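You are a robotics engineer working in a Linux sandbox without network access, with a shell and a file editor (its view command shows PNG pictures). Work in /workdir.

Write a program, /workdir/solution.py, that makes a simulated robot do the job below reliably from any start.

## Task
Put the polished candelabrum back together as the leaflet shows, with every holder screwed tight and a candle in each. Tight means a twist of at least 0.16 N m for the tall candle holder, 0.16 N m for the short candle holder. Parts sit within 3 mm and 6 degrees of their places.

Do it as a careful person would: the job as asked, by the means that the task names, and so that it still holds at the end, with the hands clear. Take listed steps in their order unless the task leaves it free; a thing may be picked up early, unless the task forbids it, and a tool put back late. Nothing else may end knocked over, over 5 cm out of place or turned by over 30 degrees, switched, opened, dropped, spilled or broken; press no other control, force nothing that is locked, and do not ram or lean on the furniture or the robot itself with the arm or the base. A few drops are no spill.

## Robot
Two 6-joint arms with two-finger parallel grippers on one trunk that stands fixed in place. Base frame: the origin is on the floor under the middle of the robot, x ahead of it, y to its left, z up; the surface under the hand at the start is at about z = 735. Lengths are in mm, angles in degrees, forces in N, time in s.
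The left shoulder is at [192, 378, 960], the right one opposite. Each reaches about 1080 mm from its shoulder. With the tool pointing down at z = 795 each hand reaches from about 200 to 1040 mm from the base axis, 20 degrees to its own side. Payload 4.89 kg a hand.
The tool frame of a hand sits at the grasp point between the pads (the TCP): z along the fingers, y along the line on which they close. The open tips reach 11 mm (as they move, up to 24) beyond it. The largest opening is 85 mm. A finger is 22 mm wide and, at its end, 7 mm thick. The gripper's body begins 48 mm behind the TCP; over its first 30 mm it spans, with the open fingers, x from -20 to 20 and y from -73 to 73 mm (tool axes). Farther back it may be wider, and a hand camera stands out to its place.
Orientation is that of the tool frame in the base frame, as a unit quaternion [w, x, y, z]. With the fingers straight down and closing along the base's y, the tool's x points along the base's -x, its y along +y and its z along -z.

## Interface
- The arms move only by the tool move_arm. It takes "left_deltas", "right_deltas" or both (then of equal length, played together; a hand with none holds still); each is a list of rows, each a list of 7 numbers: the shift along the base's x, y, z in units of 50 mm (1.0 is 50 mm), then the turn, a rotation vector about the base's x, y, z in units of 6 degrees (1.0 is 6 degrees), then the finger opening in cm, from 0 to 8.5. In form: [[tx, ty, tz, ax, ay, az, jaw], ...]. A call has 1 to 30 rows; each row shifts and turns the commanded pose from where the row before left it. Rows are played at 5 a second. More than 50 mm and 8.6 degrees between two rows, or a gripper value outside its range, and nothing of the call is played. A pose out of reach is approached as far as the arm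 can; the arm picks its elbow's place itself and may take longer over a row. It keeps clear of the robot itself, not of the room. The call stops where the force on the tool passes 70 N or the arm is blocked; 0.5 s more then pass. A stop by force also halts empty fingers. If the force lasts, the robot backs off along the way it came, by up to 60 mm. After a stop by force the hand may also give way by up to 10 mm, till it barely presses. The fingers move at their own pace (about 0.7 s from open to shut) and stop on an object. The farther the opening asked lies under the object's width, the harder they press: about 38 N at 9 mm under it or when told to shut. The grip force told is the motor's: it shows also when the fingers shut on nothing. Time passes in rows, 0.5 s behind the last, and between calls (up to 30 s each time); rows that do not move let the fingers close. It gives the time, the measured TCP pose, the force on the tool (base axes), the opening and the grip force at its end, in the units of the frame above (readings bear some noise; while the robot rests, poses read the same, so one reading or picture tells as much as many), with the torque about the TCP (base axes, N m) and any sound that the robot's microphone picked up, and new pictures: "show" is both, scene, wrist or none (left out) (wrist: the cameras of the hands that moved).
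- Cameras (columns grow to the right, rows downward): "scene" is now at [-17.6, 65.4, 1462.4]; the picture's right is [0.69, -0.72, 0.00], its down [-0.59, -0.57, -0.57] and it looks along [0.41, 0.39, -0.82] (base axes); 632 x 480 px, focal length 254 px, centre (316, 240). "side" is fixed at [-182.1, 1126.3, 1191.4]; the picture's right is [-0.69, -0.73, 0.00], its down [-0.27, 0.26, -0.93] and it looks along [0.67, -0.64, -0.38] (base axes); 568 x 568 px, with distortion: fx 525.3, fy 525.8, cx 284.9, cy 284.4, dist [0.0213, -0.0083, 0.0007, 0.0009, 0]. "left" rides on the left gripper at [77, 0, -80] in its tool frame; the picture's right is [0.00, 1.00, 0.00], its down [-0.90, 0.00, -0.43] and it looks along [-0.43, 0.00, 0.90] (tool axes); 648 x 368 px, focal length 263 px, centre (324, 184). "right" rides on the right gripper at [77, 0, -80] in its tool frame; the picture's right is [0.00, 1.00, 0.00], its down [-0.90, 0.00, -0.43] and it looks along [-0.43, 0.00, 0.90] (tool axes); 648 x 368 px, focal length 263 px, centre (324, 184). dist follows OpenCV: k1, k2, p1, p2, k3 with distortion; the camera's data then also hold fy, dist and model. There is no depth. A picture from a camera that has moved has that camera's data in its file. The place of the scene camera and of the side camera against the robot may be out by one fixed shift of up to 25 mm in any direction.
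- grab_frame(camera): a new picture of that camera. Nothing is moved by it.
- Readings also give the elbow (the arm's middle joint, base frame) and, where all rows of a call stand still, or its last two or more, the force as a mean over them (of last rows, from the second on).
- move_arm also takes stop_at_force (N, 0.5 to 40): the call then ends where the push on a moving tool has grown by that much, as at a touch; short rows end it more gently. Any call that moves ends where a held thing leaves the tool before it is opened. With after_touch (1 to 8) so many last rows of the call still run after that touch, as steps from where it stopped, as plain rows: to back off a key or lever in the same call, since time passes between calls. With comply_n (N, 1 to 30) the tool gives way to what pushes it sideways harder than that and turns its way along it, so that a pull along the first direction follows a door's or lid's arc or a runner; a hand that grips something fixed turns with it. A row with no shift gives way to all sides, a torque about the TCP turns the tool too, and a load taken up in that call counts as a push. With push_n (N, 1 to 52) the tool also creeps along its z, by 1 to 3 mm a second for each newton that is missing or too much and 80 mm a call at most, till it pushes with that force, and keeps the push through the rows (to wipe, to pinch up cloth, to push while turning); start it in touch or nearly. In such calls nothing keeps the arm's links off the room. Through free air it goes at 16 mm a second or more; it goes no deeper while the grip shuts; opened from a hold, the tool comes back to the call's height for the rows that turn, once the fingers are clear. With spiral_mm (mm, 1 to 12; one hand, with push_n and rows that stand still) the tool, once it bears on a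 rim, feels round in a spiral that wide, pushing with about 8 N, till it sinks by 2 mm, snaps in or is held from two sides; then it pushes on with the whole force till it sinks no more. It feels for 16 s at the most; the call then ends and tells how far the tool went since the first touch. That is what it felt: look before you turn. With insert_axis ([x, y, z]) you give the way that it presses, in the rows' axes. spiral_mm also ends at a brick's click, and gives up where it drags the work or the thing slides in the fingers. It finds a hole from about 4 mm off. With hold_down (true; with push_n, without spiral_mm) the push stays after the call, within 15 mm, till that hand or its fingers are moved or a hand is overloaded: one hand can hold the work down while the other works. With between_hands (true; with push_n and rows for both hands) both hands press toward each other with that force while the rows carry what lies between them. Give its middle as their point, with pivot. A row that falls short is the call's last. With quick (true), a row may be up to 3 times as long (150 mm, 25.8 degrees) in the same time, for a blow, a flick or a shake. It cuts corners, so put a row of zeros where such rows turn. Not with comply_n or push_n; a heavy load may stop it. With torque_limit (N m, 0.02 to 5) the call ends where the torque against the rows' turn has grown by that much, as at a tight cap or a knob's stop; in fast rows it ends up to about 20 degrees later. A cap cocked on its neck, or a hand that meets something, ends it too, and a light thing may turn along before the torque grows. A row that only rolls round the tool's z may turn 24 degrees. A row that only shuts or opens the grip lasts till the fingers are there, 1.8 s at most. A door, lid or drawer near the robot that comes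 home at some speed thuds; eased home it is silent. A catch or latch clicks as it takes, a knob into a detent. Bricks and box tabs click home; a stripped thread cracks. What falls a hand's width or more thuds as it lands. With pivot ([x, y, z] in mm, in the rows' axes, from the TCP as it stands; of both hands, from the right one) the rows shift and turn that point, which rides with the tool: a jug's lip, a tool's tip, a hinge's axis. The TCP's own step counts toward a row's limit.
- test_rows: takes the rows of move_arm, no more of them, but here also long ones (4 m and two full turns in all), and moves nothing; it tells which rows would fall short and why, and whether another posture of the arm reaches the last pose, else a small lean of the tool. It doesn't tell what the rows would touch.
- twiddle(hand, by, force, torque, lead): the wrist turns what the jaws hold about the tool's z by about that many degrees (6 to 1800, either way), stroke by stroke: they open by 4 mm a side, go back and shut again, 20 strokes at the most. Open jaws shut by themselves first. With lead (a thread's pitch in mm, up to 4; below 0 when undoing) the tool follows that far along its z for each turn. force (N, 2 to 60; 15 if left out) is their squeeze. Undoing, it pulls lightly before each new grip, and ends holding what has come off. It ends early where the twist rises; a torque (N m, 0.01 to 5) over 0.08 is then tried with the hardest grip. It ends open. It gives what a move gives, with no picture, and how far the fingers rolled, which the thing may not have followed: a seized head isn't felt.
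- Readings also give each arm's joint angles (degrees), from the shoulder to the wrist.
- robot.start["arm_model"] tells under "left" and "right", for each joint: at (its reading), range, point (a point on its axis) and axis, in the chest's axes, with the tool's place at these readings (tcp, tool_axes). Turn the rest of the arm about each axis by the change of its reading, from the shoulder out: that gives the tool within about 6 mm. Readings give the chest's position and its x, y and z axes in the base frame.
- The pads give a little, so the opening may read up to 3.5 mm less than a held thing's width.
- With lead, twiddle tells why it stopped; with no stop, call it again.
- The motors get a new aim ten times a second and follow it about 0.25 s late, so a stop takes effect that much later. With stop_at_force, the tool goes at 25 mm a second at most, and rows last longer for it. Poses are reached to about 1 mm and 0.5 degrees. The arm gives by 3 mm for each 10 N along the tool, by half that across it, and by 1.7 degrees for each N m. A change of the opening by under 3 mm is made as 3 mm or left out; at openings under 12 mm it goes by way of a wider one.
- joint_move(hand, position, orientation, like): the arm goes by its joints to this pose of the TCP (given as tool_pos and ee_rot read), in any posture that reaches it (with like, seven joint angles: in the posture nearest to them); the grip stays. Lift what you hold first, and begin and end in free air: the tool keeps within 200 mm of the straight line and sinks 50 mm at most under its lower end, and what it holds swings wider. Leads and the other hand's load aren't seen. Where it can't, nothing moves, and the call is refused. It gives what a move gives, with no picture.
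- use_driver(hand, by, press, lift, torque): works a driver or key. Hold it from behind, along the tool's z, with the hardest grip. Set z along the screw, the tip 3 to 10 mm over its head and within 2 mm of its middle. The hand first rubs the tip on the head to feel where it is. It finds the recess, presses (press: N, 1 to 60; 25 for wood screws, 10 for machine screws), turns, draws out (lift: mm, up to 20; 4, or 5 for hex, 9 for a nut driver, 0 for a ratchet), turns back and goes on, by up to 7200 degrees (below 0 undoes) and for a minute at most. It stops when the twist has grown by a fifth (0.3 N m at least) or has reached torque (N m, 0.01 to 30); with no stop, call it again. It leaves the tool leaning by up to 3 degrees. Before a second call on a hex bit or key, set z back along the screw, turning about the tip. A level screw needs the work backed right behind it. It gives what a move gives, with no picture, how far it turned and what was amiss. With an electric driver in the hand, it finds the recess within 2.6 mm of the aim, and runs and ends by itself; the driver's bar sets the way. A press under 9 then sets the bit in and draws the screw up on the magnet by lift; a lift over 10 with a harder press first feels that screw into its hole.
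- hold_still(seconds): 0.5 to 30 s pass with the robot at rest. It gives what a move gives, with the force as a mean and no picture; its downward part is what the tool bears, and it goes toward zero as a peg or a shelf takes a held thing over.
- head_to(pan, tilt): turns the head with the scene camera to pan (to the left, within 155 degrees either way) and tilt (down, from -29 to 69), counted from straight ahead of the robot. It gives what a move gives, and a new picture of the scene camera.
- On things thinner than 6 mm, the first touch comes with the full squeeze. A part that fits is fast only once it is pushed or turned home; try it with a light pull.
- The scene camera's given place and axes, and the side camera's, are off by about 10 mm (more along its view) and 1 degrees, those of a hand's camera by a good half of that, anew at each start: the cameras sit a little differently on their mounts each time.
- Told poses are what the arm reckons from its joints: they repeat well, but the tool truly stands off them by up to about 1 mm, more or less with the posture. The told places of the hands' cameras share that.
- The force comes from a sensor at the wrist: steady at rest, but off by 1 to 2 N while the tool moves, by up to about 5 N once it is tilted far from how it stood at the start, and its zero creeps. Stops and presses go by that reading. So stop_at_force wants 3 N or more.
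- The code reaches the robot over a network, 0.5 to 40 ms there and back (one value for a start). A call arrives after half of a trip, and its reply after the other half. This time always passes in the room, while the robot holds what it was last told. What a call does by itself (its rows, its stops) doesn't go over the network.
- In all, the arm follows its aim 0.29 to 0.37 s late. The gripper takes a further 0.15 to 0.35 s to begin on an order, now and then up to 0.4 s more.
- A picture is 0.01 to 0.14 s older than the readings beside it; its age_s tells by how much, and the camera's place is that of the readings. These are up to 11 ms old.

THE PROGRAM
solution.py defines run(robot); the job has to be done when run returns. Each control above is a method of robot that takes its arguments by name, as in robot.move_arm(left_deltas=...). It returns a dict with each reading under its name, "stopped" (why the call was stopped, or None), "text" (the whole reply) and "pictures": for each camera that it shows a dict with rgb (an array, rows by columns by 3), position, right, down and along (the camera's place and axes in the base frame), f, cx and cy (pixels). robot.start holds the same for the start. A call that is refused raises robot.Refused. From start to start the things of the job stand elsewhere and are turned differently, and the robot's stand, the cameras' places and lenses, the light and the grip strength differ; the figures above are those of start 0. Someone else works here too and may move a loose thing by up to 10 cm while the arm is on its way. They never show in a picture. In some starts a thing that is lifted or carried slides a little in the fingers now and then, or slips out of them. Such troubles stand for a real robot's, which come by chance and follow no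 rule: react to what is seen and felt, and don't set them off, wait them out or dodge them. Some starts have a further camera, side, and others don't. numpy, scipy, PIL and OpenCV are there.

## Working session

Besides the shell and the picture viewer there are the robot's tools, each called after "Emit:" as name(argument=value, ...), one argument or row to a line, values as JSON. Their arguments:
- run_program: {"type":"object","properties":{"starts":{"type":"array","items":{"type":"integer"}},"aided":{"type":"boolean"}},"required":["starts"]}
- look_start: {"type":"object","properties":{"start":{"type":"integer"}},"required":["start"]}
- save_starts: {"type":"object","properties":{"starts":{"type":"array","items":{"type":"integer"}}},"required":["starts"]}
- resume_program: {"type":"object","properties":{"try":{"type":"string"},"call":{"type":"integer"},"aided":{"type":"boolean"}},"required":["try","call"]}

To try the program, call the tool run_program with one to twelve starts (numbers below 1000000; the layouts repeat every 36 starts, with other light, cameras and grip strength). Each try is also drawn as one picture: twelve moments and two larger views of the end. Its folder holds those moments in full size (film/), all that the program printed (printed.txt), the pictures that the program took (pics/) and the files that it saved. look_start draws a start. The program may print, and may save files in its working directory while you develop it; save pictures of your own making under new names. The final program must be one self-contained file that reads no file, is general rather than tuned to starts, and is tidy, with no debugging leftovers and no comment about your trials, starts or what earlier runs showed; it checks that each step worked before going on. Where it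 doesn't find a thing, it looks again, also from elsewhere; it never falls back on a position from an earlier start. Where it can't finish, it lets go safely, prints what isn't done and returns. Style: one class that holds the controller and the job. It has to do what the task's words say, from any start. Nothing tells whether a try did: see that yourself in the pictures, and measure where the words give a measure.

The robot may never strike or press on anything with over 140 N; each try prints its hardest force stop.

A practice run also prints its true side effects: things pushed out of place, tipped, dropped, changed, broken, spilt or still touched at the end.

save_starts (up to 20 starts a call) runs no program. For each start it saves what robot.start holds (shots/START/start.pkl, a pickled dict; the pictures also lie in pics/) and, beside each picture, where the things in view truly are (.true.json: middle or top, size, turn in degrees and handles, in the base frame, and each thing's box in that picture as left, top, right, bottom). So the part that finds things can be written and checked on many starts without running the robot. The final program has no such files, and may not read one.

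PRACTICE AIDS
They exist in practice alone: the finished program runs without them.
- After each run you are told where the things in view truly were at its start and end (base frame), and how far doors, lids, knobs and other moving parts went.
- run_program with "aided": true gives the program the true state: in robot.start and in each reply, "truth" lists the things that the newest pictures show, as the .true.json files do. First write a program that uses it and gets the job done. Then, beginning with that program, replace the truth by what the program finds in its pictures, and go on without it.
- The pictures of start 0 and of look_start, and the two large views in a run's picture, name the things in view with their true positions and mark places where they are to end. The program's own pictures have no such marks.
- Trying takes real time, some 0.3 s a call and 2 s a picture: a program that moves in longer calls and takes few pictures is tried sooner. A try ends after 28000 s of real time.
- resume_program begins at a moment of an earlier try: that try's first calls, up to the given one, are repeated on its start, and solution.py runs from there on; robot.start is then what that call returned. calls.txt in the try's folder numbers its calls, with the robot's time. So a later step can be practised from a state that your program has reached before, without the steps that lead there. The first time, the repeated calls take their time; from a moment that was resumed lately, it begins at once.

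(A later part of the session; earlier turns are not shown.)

```bash
cd /workdir && ls && wc -l src/*.py dev/hooks.py solution.py && cat build.sh && cat src/00_head.py src/10_motion.py
```

```text
build.sh
cal1.py
cal2.py
dd.py
dev
dv.py
ed.py
kin.py
m2.py
m3.py
m4.py
m5.py
meas.py
mont.py
pics
pp.py
rr.py
runs
shots
solution.py
src
st.py
start0
t1.py
t10.py
t11.py
t12.py
t13.py
t14.py
t15.py
t16.py
t17.py
t18.py
t19.py
t2.py
t20.py
t21.py
t22.py
t23.py
t24.py
t25.py
t26.py
t27.py
t28.py
t29.py
t3.py
t30.py
t31.py
t32.py
t33.py
t4.py
t5.py
t6.py
t7.py
t8.py
t9.py
tab.py
tab.txt
tab2.py
v
   103 src/00_head.py
   428 src/10_motion.py
   320 src/20_see.py
   362 src/30_parts.py
   314 src/40_handle.py
   258 src/50_job.py
    50 dev/hooks.py
  1835 solution.py
  3670 total
#!/bin/bash
cat src/00_head.py src/10_motion.py src/20_see.py src/30_parts.py src/40_handle.py src/50_job.py "${@:-dev/hooks.py}" > solution.py
python3 -c "import ast;ast.parse(open('solution.py').read())"
"""Reassembles the candelabrum: column, collar, branch, tall holder, pans, short holders, candles.

Units are mm, degrees and N, in the robot's base frame. A hand pose is (x, y, z, yaw, tilt):
the jaws always close along a level line, and a positive tilt lowers the camera's side.
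"""
import contextlib
import functools
import itertools
from types import SimpleNamespace

import cv2
import numpy as np
from scipy.optimize import least_squares
from scipy.sparse.csgraph import dijkstra
from scipy.spatial.transform import Rotation

HANDS = ("left", "right")
UP = np.array([0.0, 0.0, 1.0])

# The hand camera in the tool frame: its place, and its right, down and along as columns.
CAMERA_AT = np.array([77.0, 0.0, -80.0])
CAMERA_AXES = np.array([[0.0, -0.9026, -0.4305], [1.0, 0.0, 0.0], [0.0, -0.4305, 0.9026]])

# The table and the felt mat on it. Mat axes: x away from the robot, y to the left.
TABLE_Z = 735.0
TABLE_FRONT = -200.0
MAT_Z = 743.0
MAT_HALF = np.array([160.0, 400.0])
LEAFLET_HALF = np.array([10.0, 227.0, 160.0])
LEAFLET_LEAN = 30.0
RACK_MARGIN = np.array([20.0, 20.0, 20.0])
PEG_HEIGHT = 10.0
SETTLING = 25.0

# Each kind of part, in heights above its own foot: how many there are; the tilts at which it can
# rest on a table; the sharp rims on its top and its outline, as (radius, height); the cylinders
# that enclose it, as (radius, bottom, top); and where it is gripped, as (width, height).
CUP = [(14.5, -22), (14.5, -3), (15.8, -2.8), (15.8, 0), (11.6, 0), (11.2, -18), (0, -18)]
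KINDS = {
    "base": SimpleNamespace(
        count=1, tilts=(0,), rims=[], grip=None,
        outline=[(53, 6), (50, 10), (36, 17), (24, 24), (15, 30), (5, 30), (5, 126), (2.5, 130), (2.5, 141), (0, 141)],
        body=[(50, 6, 14), (38, 14, 22), (24, 22, 30), (5.5, 30, 130), (2.5, 130, 141)]),
    "branch": SimpleNamespace(
        count=1, tilts=(0,), rims=[(13.8, 41)], grip=(28.0, 43.0),
        outline=[(5, 16), (14, 16), (14, 41), (5, 41)], body=[(14, 16, 41)]),
    "pan": SimpleNamespace(
        count=4, tilts=(0, 180), rims=[(24.9, 10)], grip=(49.7, 9.0),
        outline=[(3.5, 0), (11, 0), (20, 4), (25, 9), (25, 10), (23.5, 10), (19, 5), (11, 1.5), (3.5, 1.5)],
        body=[(25, 0, 10)]),
    "column": SimpleNamespace(
        count=1, tilts=(0, 81, 180), rims=[(13.1, 58), (6.2, 58)], grip=(40.0, 41.0),
        outline=[(6.2, 0), (14.5, 0), (14.5, 1), (12.5, 7), (17.5, 25), (21, 40), (21, 45), (13.1, 58), (6.2, 58)],
        body=[(16, 0, 20), (21, 20, 49), (18, 49, 54), (15.5, 54, 56), (13.5, 56, 58)]),
    "tall holder": SimpleNamespace(
        count=1, tilts=(0, 82, 180), rims=[(15.9, 52), (11.6, 52)], grip=(30.5, 41.0),
        outline=[(2.5, 0), (10, 0), (10, 2.5), (7.3, 4.5), (7.3, 22)] + [(r, 52 + z) for r, z in CUP],
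        body=[(10, 0, 25), (16, 25, 52)]),
    "short holder": SimpleNamespace(
        count=4, tilts=(0, 87, 180), rims=[(15.9, 38), (11.6, 38)], grip=(30.5, 27.0),
        outline=[(2.5, 0), (10.5, 0), (10.5, 2.5), (7.3, 7)] + [(r, 38 + z) for r, z in CUP],
        body=[(11, 0, 11), (16, 11, 38)]),
    "collar": SimpleNamespace(
        count=1, tilts=(0, 90), rims=[(12.7, 20), (6.2, 20)], grip=(34.3, 10.0),
        outline=[(6.2, 0), (12.7, 0), (15.5, 4), (17.3, 10), (15.5, 16), (12.7, 19.2), (12.7, 20), (6.2, 20)],
        body=[(17.3, 0, 16), (15, 16, 18), (13, 18, 20)]),
    "candle": SimpleNamespace(
        count=5, tilts=(0, 90), rims=[], grip=(20.9, 58.0),
        outline=[(0, 0), (10.5, 0), (10.5, 86), (7, 95), (0, 100)], body=[(10.5, 0, 100)]),
}
SMALL_KINDS = ["column", "tall holder", "short holder", "collar"]
BASE_HALF = 57.5
ARM_CURVE = [(13, 23.5), (28, 26), (40, 23), (55, 12), (68, 4), (78, 2.5), (88, 6), (93, 15), (93, 22)]
ARM_END = [(4.5, 21), (11.3, 34), (11.3, 35.5), (2.6, 35.5), (2.6, 47.5), (0, 47.5)]
ARM_BODY = [((13, 25), (38, 25), 6), ((38, 25), (70, 2), 6.5), ((68, 4), (95, 6), 7.5),
            ((93, 8), (93, 35.5), 11.3), ((93, 35.5), (93, 48), 2.6)]
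ARM_REACH = 93.0
DISC = (11.3, 35.5)

# The places of the leaflet, in its order: the kind of part, the arm (None for the middle), the
# height of the part's foot there, and the height of the rod, stud or cup that it has to pass first.
PLACES = [SimpleNamespace(kind=kind, arm=arm, z=MAT_Z + z, entry=MAT_Z + entry) for kind, arms, z, entry in (
    ("column", [None], 30.0, 141.0), ("collar", [None], 88.0, 141.0), ("branch", [None], 92.0, 141.0),
    ("tall holder", [None], 132.0, 141.0), ("pan", range(4), 128.0, 140.0), ("short holder", range(4), 131.0, 140.0),
    ("candle", range(4), 147.0, 169.0), ("candle", [None], 162.0, 184.0)) for arm in arms]
THREAD = 4.0
TIGHT = 0.16

# Handling: the hand's tilts for standing and for lying parts, how far the finger tips may reach past
# the gripping place, and the ways that the hand goes around a grip.
TILTS = (0.0, 15.0, -15.0, 30.0, -30.0, 45.0, -45.0)
LYING_TILTS = (0.0, 15.0, -15.0, 30.0, -30.0, 38.0, 45.0, -45.0, -53.0, -60.0)
BITES = {12.0: 0.0, 8.5: 8.0, 6.0: 25.0, 3.5: 70.0}
SPARES = {18.0: 0.0, 9.0: 25.0}
ASKEW = (0.0, 90.0, 20.0, -20.0, 70.0, -70.0, 45.0, -45.0)
SQUEEZE = 6.0
RELEASE = 14.0
BACK_OFF = 65.0
LIFT = 70.0
HOVER = 25.0
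SEATED = 3.5
SPREAD = 175.0
ATTEMPTS = 6


class CandelabrumJob:
    def __init__(self, robot):
        self.robot = robot
        self.troubles = (RuntimeError, robot.Refused)
        self.reading = dict(robot.start)
        self.jaw = {hand: min(85.0, self.reading[f"{hand}_grip_width"]) for hand in HANDS}
        self.arms = {hand: self.measure_arm(hand) for hand in HANDS}
        self.mount = {hand: np.zeros(6) for hand in HANDS}
        self.cast = dict.fromkeys(HANDS + ("scene",), (0.0, 0.0))
        self.held = dict.fromkeys(HANDS)
        self.ordered = dict.fromkeys(HANDS)
        self.calibrated = []
        self.shapes = {kind: self.shape(kind) for kind in KINDS}
        self.mat = None
        self.leaflet = None
        self.rack = None
        self.pegs = []
        self.parts = []
        self.lost = False
        self.barren = []
        self.searches = 0
        self.slack = []

    # ------------------------------------------------------------------ geometry

    @staticmethod
    def wrap(angle):
        return (angle + 180.0) % 360.0 - 180.0

    @staticmethod
    def heading(angle):
        return np.array([np.cos(np.radians(angle)), np.sin(np.radians(angle)), 0.0])

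    @staticmethod
    def bearing(vector):
        return float(np.degrees(np.arctan2(vector[1], vector[0])))

    @staticmethod
    def spin(angle):
        return Rotation.from_euler("z", angle, degrees=True).as_matrix()

    @staticmethod
    def tool_axes(pose):
        """The tool's x, y and z as columns, for one pose or an array of them."""
        yaw, tilt = np.radians(pose[..., 3]), np.radians(pose[..., 4])
        c, s, ct, st = np.cos(yaw), np.sin(yaw), np.cos(tilt), np.sin(tilt)
        columns = [(-c * ct, -s * ct, -st), (-s, c, 0 * c), (c * st, s * st, -ct)]
        return np.stack([np.stack(column, -1) for column in columns], -1)

    @staticmethod
    def axes_along(axis):
        """Some right-handed axes whose third is the given one."""
        side = np.cross(axis, UP if abs(axis[2]) < 0.9 else [0.0, -1.0, 0.0])
        side /= np.linalg.norm(side)
        return np.stack([side, np.cross(axis, side), axis], 1)

    def on_mat(self, x, y, z=MAT_Z):
        return self.mat.centre + self.spin(self.mat.yaw) @ [x, y, z]

    def in_mat_axes(self, points):
        return (points - self.mat.centre) @ self.spin(self.mat.yaw)

    # ------------------------------------------------------------------ kinematics

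    def measure_arm(self, hand):
        """Link lengths, bending senses and joint zeros, taken from the robot's arm model."""
        model = self.reading["arm_model"][hand]
        chest = np.array(self.reading["chest position"])
        point, axis = np.array(model["point"]) + chest, np.array(model["axis"])
        tcp, axes = np.array(model["tcp"]) + chest, np.array(model["tool_axes"]).T
        across = axis[1]
        wrist = point[5] + axis[5] * ((point[6] - point[5]) @ axis[5])
        upper, fore = np.cross(across, point[3] - point[1]), np.cross(across, point[4] - point[3])
        used = [0, 1, 3, 4, 5, 6]
        arm = SimpleNamespace(
            root=point[0], tool=np.linalg.norm(tcp - wrist), knuckle=(wrist - point[5]) @ axis[5],
            upper=np.linalg.norm(upper), fore=np.linalg.norm(fore),
            offsets=(np.array([point[1], point[4], wrist]) - point[0]) @ across,
            side=np.sign(np.cross(wrist - point[0], across)[2]),
            bend=np.sign(np.cross(upper, fore) @ across),
            flip=np.sign(np.cross(across, axes[:, 2]) @ axis[5]),
            senses=np.sign([axis[0][2], 1, axis[3] @ across, axis[4] @ across, 1, axis[6] @ axes[:, 2]]),
            limits=np.array(model["range"])[used], zeros=np.zeros(6))
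        arm.zeros = np.array(model["at"])[used] - self.posture(arm, tcp[None], axes[None]).joints[0]
        return arm

    def posture(self, arm, tcp, axes):
        """Joint angles and joint places that bring the tool to the given places and axes."""
        def angle(a, b, about):
            return np.degrees(np.arctan2((np.cross(a, b) * about).sum(-1), (a * b).sum(-1)))

        along = axes[:, :, 2]
        wrist = tcp - arm.tool * along
        out = wrist - arm.root
        lateral = arm.offsets[2] / np.maximum(np.hypot(out[:, 0], out[:, 1]), 1.0)
        swing = np.arctan2(out[:, 1], out[:, 0]) + arm.side * np.arccos(np.clip(lateral, -1, 1))
        across = np.stack([np.cos(swing), np.sin(swing), 0 * swing], 1)
        pitch = arm.flip * np.cross(across, along)
        pitch /= np.maximum(np.linalg.norm(pitch, axis=1, keepdims=True), 1e-9)
        span = out - arm.knuckle * pitch - arm.offsets[2] * across
        length = np.linalg.norm(span, axis=1, keepdims=True)
        share = (arm.upper ** 2 - arm.fore ** 2 + length ** 2) / (2 * length)
        rise = np.sqrt(np.maximum(arm.upper ** 2 - share ** 2, 0.0))
        upper = (share * span - arm.bend * rise * np.cross(across, span)) / length
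        fore = span - upper
        joints = arm.zeros + arm.senses * np.stack([
            np.degrees(swing), angle(UP, upper, across), angle(upper, fore, across),
            angle(fore, pitch, across), angle(across, along, pitch), angle(pitch, axes[:, :, 0], along)], 1)
        middle = arm.limits.mean(1)
        joints = middle + self.wrap(joints - middle)
        slack = np.minimum(joints - arm.limits[:, 0], arm.limits[:, 1] - joints)
        slack[:, 2] = np.minimum(slack[:, 2], 1.2 * (joints[:, 2] - 3.0))
        slack[:, 4] = np.minimum(joints[:, 4], 180.0 - joints[:, 4]) - 15.0
        slack[np.abs(lateral) > 0.8] = -1.0
        outer, inner = arm.offsets[0] * across, arm.offsets[1] * across
        chain = [arm.root + outer, arm.root + upper + outer, arm.root + upper + inner,
                 arm.root + span + inner, wrist - arm.knuckle * pitch, wrist]
        return SimpleNamespace(joints=joints, slack=slack, chain=np.stack(chain, 1))

    def posture_at(self, hand, poses):
        return self.posture(self.arms[hand], poses[:, :3], self.tool_axes(poses))

    # ------------------------------------------------------------------ clearance

    @staticmethod
    def tip_reach(opening):
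        """How far the finger tips stand beyond the TCP at this opening."""
        return np.sqrt(57.0 ** 2 - (opening / 2 - 5.5) ** 2) - 32.5

    def hand_balls(self, opening):
        """The hand as balls (x, y, z, radius) in the tool frame."""
        tip, half = self.tip_reach(opening), opening / 2
        balls = [(x, side * (half + y), tip - back, radius) for side in (-1, 1)
                 for xs, y, back, radius in (((-9, 0, 9), 2, 2, 2), ((-9, 0, 9), 5.5, 2, 2),
                                             ((-7, 7), 7, 11, 6.5), ((-7, 7), 7, 21, 6.5),
                                             ((-7, 7), 7, 31, 6.5), ((-8, 8), 10, 44, 10),
                                             ((-8, 8), 25, 48, 11)) for x in xs]
        balls += [(0, side * y, z, radius) for side in (-1, 1) for y, z, radius in (
            (min(half + 22, 60), -50, 21), (57, -78, 22), (18, -70, 24), (25, -95, 28))]
        balls += [(81, -10, -100, 21), (81, 10, -100, 21), (55, 0, -118, 14),
                  (-43, -18, -100, 22), (-43, 18, -100, 22)]
        balls += [(0, 0, z, 46) for z in (-125, -160, -200)]
        return np.array(balls, float)

    @staticmethod
    def link_balls(chain):
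        """The arm's links as balls along the chain of its joints."""
        balls = []
        for link, (count, radius) in enumerate(((6, 66), (2, 66), (7, 50), (3, 56), (3, 54))):
            share = np.linspace(0, 1, count)[None, :, None]
            centres = chain[:, link, None] * (1 - share) + chain[:, link + 1, None] * share
            balls.append(np.concatenate([centres, np.full(centres.shape[:2] + (1,), radius)], 2))
        return np.concatenate(balls, 1)

    def box(self, centre, yaw, half, lean=0.0):
        axes = self.spin(yaw) @ Rotation.from_euler("y", lean, degrees=True).as_matrix()
        return SimpleNamespace(centre=np.array(centre, float), axes=axes, half=np.array(half, float), round=False)

    def rod(self, start, end, radius):
        length = np.linalg.norm(end - start)
        return SimpleNamespace(centre=(start + end) / 2, axes=self.axes_along((end - start) / length),
                               half=np.array([radius, radius, length / 2]), round=True)

    @staticmethod
    def distance(solids, balls):
        """The gap between each ball and the solid nearest to it."""
        flat = balls.reshape(-1, 4)
        gap = np.full(len(flat), 60.0)
        for solid in solids:
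            reach = np.abs(solid.axes) @ solid.half + 60.0
            near = np.flatnonzero((np.abs(flat[:, :3] - solid.centre) < reach + flat[:, 3:]).all(1))
            local = np.abs((flat[near, :3] - solid.centre) @ solid.axes)
            if solid.round:
                local[:, 0], local[:, 1] = np.hypot(local[:, 0], local[:, 1]), -1e3
            local -= solid.half
            signed = np.linalg.norm(np.maximum(local, 0), axis=1) + np.minimum(local.max(1), 0)
            gap[near] = np.minimum(gap[near], signed - flat[near, 3])
        return gap.reshape(balls.shape[:-1])

    def enclosure(self, kind):
        """The solids that enclose a kind of part, in its own axes."""
        solids = [self.rod(low * UP, high * UP, radius) for radius, low, high in KINDS[kind].body]
        if kind == "base":
            solids.append(self.box(3.0 * UP, 0.0, (BASE_HALF, BASE_HALF, 3.0)))
        if kind == "branch":
            solids += [self.rod(r0 * out + z0 * UP, r1 * out + z1 * UP, radius)
                       for out in map(self.heading, (0, 90, 180, 270)) for (r0, z0), (r1, z1), radius in ARM_BODY]
        return solids

    def part_solids(self, part):
        return [SimpleNamespace(centre=part.foot + part.axes @ solid.centre, axes=part.axes @ solid.axes,
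                                half=solid.half, round=solid.round) for solid in self.shapes[part.kind].solids]

    def mat_solid(self):
        return self.box(self.on_mat(0, 0, TABLE_Z), self.mat.yaw, (*MAT_HALF, MAT_Z - TABLE_Z))

    def table_top(self):
        return [self.box(self.on_mat(100, 0, TABLE_Z - 35), self.mat.yaw, (310, 620, 35)), self.mat_solid()]

    def things(self, without=None):
        """All that stands on the table; before the survey, the room that it may take."""
        things = [self.leaflet or self.box(self.on_mat(330, 0, TABLE_Z + 130), self.mat.yaw, (20, 450, 160), LEAFLET_LEAN)]
        if not self.parts:
            things += [self.box(self.on_mat(0, 0, TABLE_Z), self.mat.yaw, (260, 450, 70)),
                       self.box(self.on_mat(0, -150, TABLE_Z), self.mat.yaw, (160, 250, 150))]
        things += self.pegs + ([self.rack] if self.rack else [])
        return things + [solid for part in self.parts if part is not without for solid in self.part_solids(part)]

    def arm_solids(self, hand, pose):
        chain = self.posture_at(hand, pose[None]).chain[0]
        return [self.rod(a, b, 72) for a, b in zip(chain, chain[1:])] + [
            self.rod(chain[0] - 72 * UP, chain[0] + 72 * UP, 68), self.rod(chain[-1], pose[:3], 120)]

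    def solids(self, hand):
        """All that a hand has to keep clear of on its way: table, things, the wall behind and the other arm."""
        wall, other = self.box(self.on_mat(530, 0), self.mat.yaw, (50, 1500, 900)), self.other(hand)
        return self.table_top() + self.things() + [wall] + self.arm_solids(other, self.pose(other))

    def load_balls(self, hand):
        grip = self.held[hand]
        return grip and np.column_stack([grip.hull, np.full(len(grip.hull), 2.0)])

    def own_body(self):
        """The robot's stand, head post and shoulders."""
        return [self.box((0, 0, 740), 0, (140, 570, 62)), self.box((-60, 0, 1170), 0, (90, 70, 370))] + [
            self.rod(arm.root - 160 * UP, arm.root + 70 * UP, 72) for arm in self.arms.values()]

    def clearance(self, hand, poses, opening, solids, load=None, slack=10.0, steady=0.0):
        """For each pose, the least gap between arm, hand or load and anything else; -99 out of reach.

        The joints keep slack degrees from their ends. The shoulder, which can't stray, gets steady mm of credit.
        """
        posture = self.posture_at(hand, poses)
        reachable = posture.slack.min(1) > slack
        gaps = np.full(len(poses), -99.0)
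        if not reachable.any():
            return gaps
        local = self.hand_balls(opening)
        local[:, 3] += np.where(local[:, 3] > 12, 4.0, 0.0)
        if load is not None:
            local = np.vstack([local, load])
        poses = poses[reachable]
        balls = np.repeat(local[None], len(poses), 0)
        balls[..., :3] = poses[:, None, :3] + local[:, :3] @ self.tool_axes(poses).transpose(0, 2, 1)
        links = self.link_balls(posture.chain[reachable])
        links[:, 0, 3] -= steady
        body = self.own_body()
        gaps[reachable] = np.min([
            self.distance(solids + body, balls).min(1), self.distance(solids, links).min(1),
            self.distance(body, links[:, -6:]).min(1),
            self.gap_to_upper_arm(posture.chain[reachable], balls)], 0)
        return gaps

    @staticmethod
    def gap_to_upper_arm(chain, balls):
        start, step = chain[:, None, 0], (chain[:, 1] - chain[:, 0])[:, None]
        share = np.clip(((balls[..., :3] - start) * step).sum(-1) / (step * step).sum(-1), 0, 1)
        apart = np.linalg.norm(balls[..., :3] - start - share[..., None] * step, axis=-1)
        return (apart - balls[..., 3]).min(1) - 66.0

    # ------------------------------------------------------------------ moving

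    @staticmethod
    def other(hand):
        return HANDS[1 - HANDS.index(hand)]

    def command(self, control, **arguments):
        reply = getattr(self.robot, control)(**arguments)
        self.reading.update(reply)
        return reply

    def measured_axes(self, hand):
        w, x, y, z = self.reading[f"{hand}_ee_rot"]
        return Rotation.from_quat([x, y, z, w]).as_matrix()

    def pose(self, hand):
        axes = self.measured_axes(hand)
        yaw = self.bearing(axes[:, 1]) - 90.0
        tilt = np.degrees(np.arctan2(axes[:, 2] @ self.heading(yaw), -axes[2, 2]))
        return np.array([*self.reading[f"{hand}_tool_pos"], self.wrap(yaw), tilt])

    @staticmethod
    def raised(pose, by):
        return pose + [0, 0, by, 0, 0]

    def within_reach(self, hand, pose, goal):
        """The goal, or the last pose on the straight way to it that the arm can still take."""
        way = np.linspace(pose, goal, 20)
        return way[np.cumprod(self.posture_at(hand, way[1:]).slack.min(1) > 10.0).sum()]

    def polar(self, hand, poses):
        """Poses as an arm meets them: swing and distance from its shoulder, height, yaw against the swing, tilt."""
        arm = self.arms[hand]
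        out = poses[:, :2] - arm.root[:2]
        swing = np.degrees(np.arctan2(out[:, 1], out[:, 0]))
        roll = -arm.senses[5] * self.posture_at(hand, poses).joints[:, 5]
        return np.column_stack([swing, np.hypot(*out.T), poses[:, 2], roll + self.wrap(poses[:, 3] - swing - roll), poses[:, 4]])

    def unpolar(self, hand, polar):
        swing, distance, z, yaw, tilt = polar.T
        x, y, _ = self.arms[hand].root
        return np.column_stack([x + distance * np.cos(np.radians(swing)), y + distance * np.sin(np.radians(swing)),
                                z, yaw + swing, tilt])

    @staticmethod
    def steps(a, b, step):
        """How many rows of at most step mm and 7.5 degrees lead from one polar pose to another."""
        swing, distance, z, yaw, tilt = np.moveaxis(b - a, -1, 0)
        arc = np.radians(swing) * np.maximum(a[..., 1], b[..., 1])
        return np.maximum(np.sqrt(arc ** 2 + distance ** 2 + z ** 2) / step, np.hypot(yaw + swing, tilt) / 7.5)

    @staticmethod
    def between(a, b, steps):
        """The poses of a leg, without its start, in about so many steps; it begins and ends gently."""
        count = max(1, int(np.ceil(steps)))
        weights = np.array([0.4, 0.8] + [1.0] * (count - 2) + [0.8, 0.4] if count > 1 else [1.0])
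        return a + np.cumsum(weights)[:, None] / weights.sum() * (b - a)

    def play(self, hand, poses, **options):
        """Moves the hand through the poses, a row each. True unless it was stopped."""
        start, ordered = self.pose(hand)[:3], self.ordered[hand]
        if ordered is not None and np.linalg.norm(ordered - start) < 1.5:
            start += 0.75 * (ordered - start)
        axes = np.concatenate([[self.measured_axes(hand)], self.tool_axes(poses)])
        turns = Rotation.from_matrix(axes[1:] @ axes[:-1].transpose(0, 2, 1)).as_rotvec(degrees=True)
        rows = np.column_stack([np.diff(np.vstack([start, poses[:, :3]]), axis=0) / 50.0, turns / 6.0,
                                np.full(len(turns), self.jaw[hand] / 10.0)])
        self.ordered[hand] = None
        for first in range(0, len(rows), 30):
            if self.command("move_arm", **{f"{hand}_deltas": rows[first:first + 30].tolist()}, **options)["stopped"]:
                return False
        self.ordered[hand] = poses[-1, :3]
        return True

    def slide(self, hand, pose, step=20.0, **options):
        """Moves the hand straight to a pose nearby. True unless it was stopped."""
        start = self.pose(hand)
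        way = np.array([*(pose - start)[:3], self.wrap(pose[3] - start[3]), pose[4] - start[4]])
        steps = max(np.linalg.norm(way[:3]) / step, np.linalg.norm(way[3:]) / 7.5)
        return self.play(hand, self.between(start, start + way, steps), **options)

    def set_jaw(self, hand, opening):
        self.jaw[hand] = float(np.clip(opening, 0.0, 85.0))
        self.command("move_arm", **{f"{hand}_deltas": [[0.0] * 6 + [self.jaw[hand] / 10.0]]})
        return self.reading[f"{hand}_grip_width"]

    def bear_down(self, hand, rows, turn=0.0, **options):
        """Rows in which the hand pushes down on the spot, turning by so much in all."""
        self.ordered[hand] = None
        row = [0.0] * 5 + [turn / rows / 6.0, self.jaw[hand] / 10.0]
        return self.command("move_arm", **{f"{hand}_deltas": [row] * rows}, **options)["stopped"]

    def stations(self, hand, ends):
        """Polar poses at which a route between two ends may turn: above and behind them, and scattered between."""
        moves = [(0, inward, up, 0, 0) for up in (30, 70, 120, 190, 270) for inward in (0, -60)]
        random = np.random.default_rng(0)
        scattered = ends[0] + random.uniform(size=(120, 1)) * (ends[1] - ends[0]) + random.uniform(
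            (-15, -130, 0, -50, -20), (15, 130, 260, 50, 20), (120, 5)) * random.uniform(0.3, 1.5, (120, 1))
        scattered[:, 4] *= random.uniform(size=120)
        if self.held[hand]:
            places = self.in_mat_axes(self.unpolar(hand, scattered)[:, :3])
            scattered = scattered[(np.abs(places[:, :2]) < MAT_HALF).all(1)]
        hubs = ends * [1, 0, 0, 1, 0] + [0.0, 540.0, 1130.0, 0.0, 0.0]
        return np.vstack([ends[0] + moves, ends[1] + moves, hubs, 0.7 * ends + 0.3 * hubs, 0.4 * ends + 0.6 * hubs, scattered])

    def route(self, hand, goal):
        """The poses of a short route to the goal that keeps the joints in range and clear of everything, or None."""
        def gaps(poses):
            return self.clearance(hand, poses, self.reading[f"{hand}_grip_width"], solids, self.load_balls(hand), 2.0, 14.0)

        def spare(poses):
            from_ends = end_gaps - 2.0 + 0.3 * np.linalg.norm(poses[:, None, :3] - ends[:, :3], axis=2)
            return gaps(poses) - np.minimum(from_ends.min(1), 22.0)

        @functools.lru_cache(maxsize=None)
        def free(a, b):
            poses = self.unpolar(hand, np.linspace(nodes[a], nodes[b], int(self.steps(nodes[a], nodes[b], 15.0)) + 2))
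            return np.abs(np.diff(self.posture_at(hand, poses).joints, axis=0)).max() < 25.0 and spare(poses[1:]).min() >= 0

        solids, ends = self.solids(hand), np.array([self.pose(hand), goal])
        end_gaps = np.maximum(gaps(ends), -5.0)
        nodes = self.polar(hand, ends)
        if end_gaps[1] < 0:
            return None
        stations = self.stations(hand, nodes)
        nodes = np.vstack([nodes, stations[spare(self.unpolar(hand, stations)) >= 0]])
        costs = self.steps(nodes[:, None], nodes, 45.0) + 3.0
        for _ in range(150):
            before = dijkstra(costs, indices=1, return_predecessors=True)[1]
            if before[0] < 0:
                break
            path = [0]
            while path[-1] != 1:
                path.append(before[path[-1]])
            blocked = next(((a, b) for a, b in zip(path, path[1:]) if not free(a, b)), None)
            if not blocked:
                step = 30.0 if self.held[hand] else 45.0
                legs = [self.between(a, b, self.steps(a, b, step)) for a, b in zip(nodes[path], nodes[path[1:]])]
                return self.unpolar(hand, np.vstack([np.vstack([leg, leg[-1]]) for leg in legs])[:-1])
            costs[blocked] = costs[blocked[::-1]] = np.inf
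            costs[list(blocked)] += 0.5
        return None

    def travel(self, hand, goal):
        """Brings the hand through free air to the goal. False, with nothing moved, if there is no way."""
        poses = self.route(hand, goal)
        if poses is None:
            return False
        if not self.play(hand, poses):
            raise RuntimeError(f"the {hand} hand was stopped on its way")
        if np.linalg.norm(self.pose(hand)[:3] - goal[:3]) > 6.0:
            raise RuntimeError(f"the {hand} hand fell short")
        return True

    def rest_pose(self, hand):
        """A pose high beside the robot, where this arm leaves the table to the other."""
        root, outward = self.arms[hand].root, 1.0 if hand == "left" else -1.0
        farthest = np.clip(outward * self.bearing(self.mat.centre - root) + 75.0, 20.0, 100.0)
        swings = outward * (farthest - np.arange(0.0, 61.0, 10.0))
        poses = self.unpolar(hand, np.array([(swing, 400.0, 1130.0, 0.0, 0.0) for swing in swings]))
        return poses[np.minimum(self.clearance(hand, poses, 85.0, self.things()), 30.0).argmax()]

    def rest(self, hand):
        goal = self.rest_pose(hand)
        if np.linalg.norm(self.pose(hand)[:3] - goal[:3]) > 20.0 and not self.travel(hand, goal):
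            raise RuntimeError(f"the {hand} hand has no clear way back")
```

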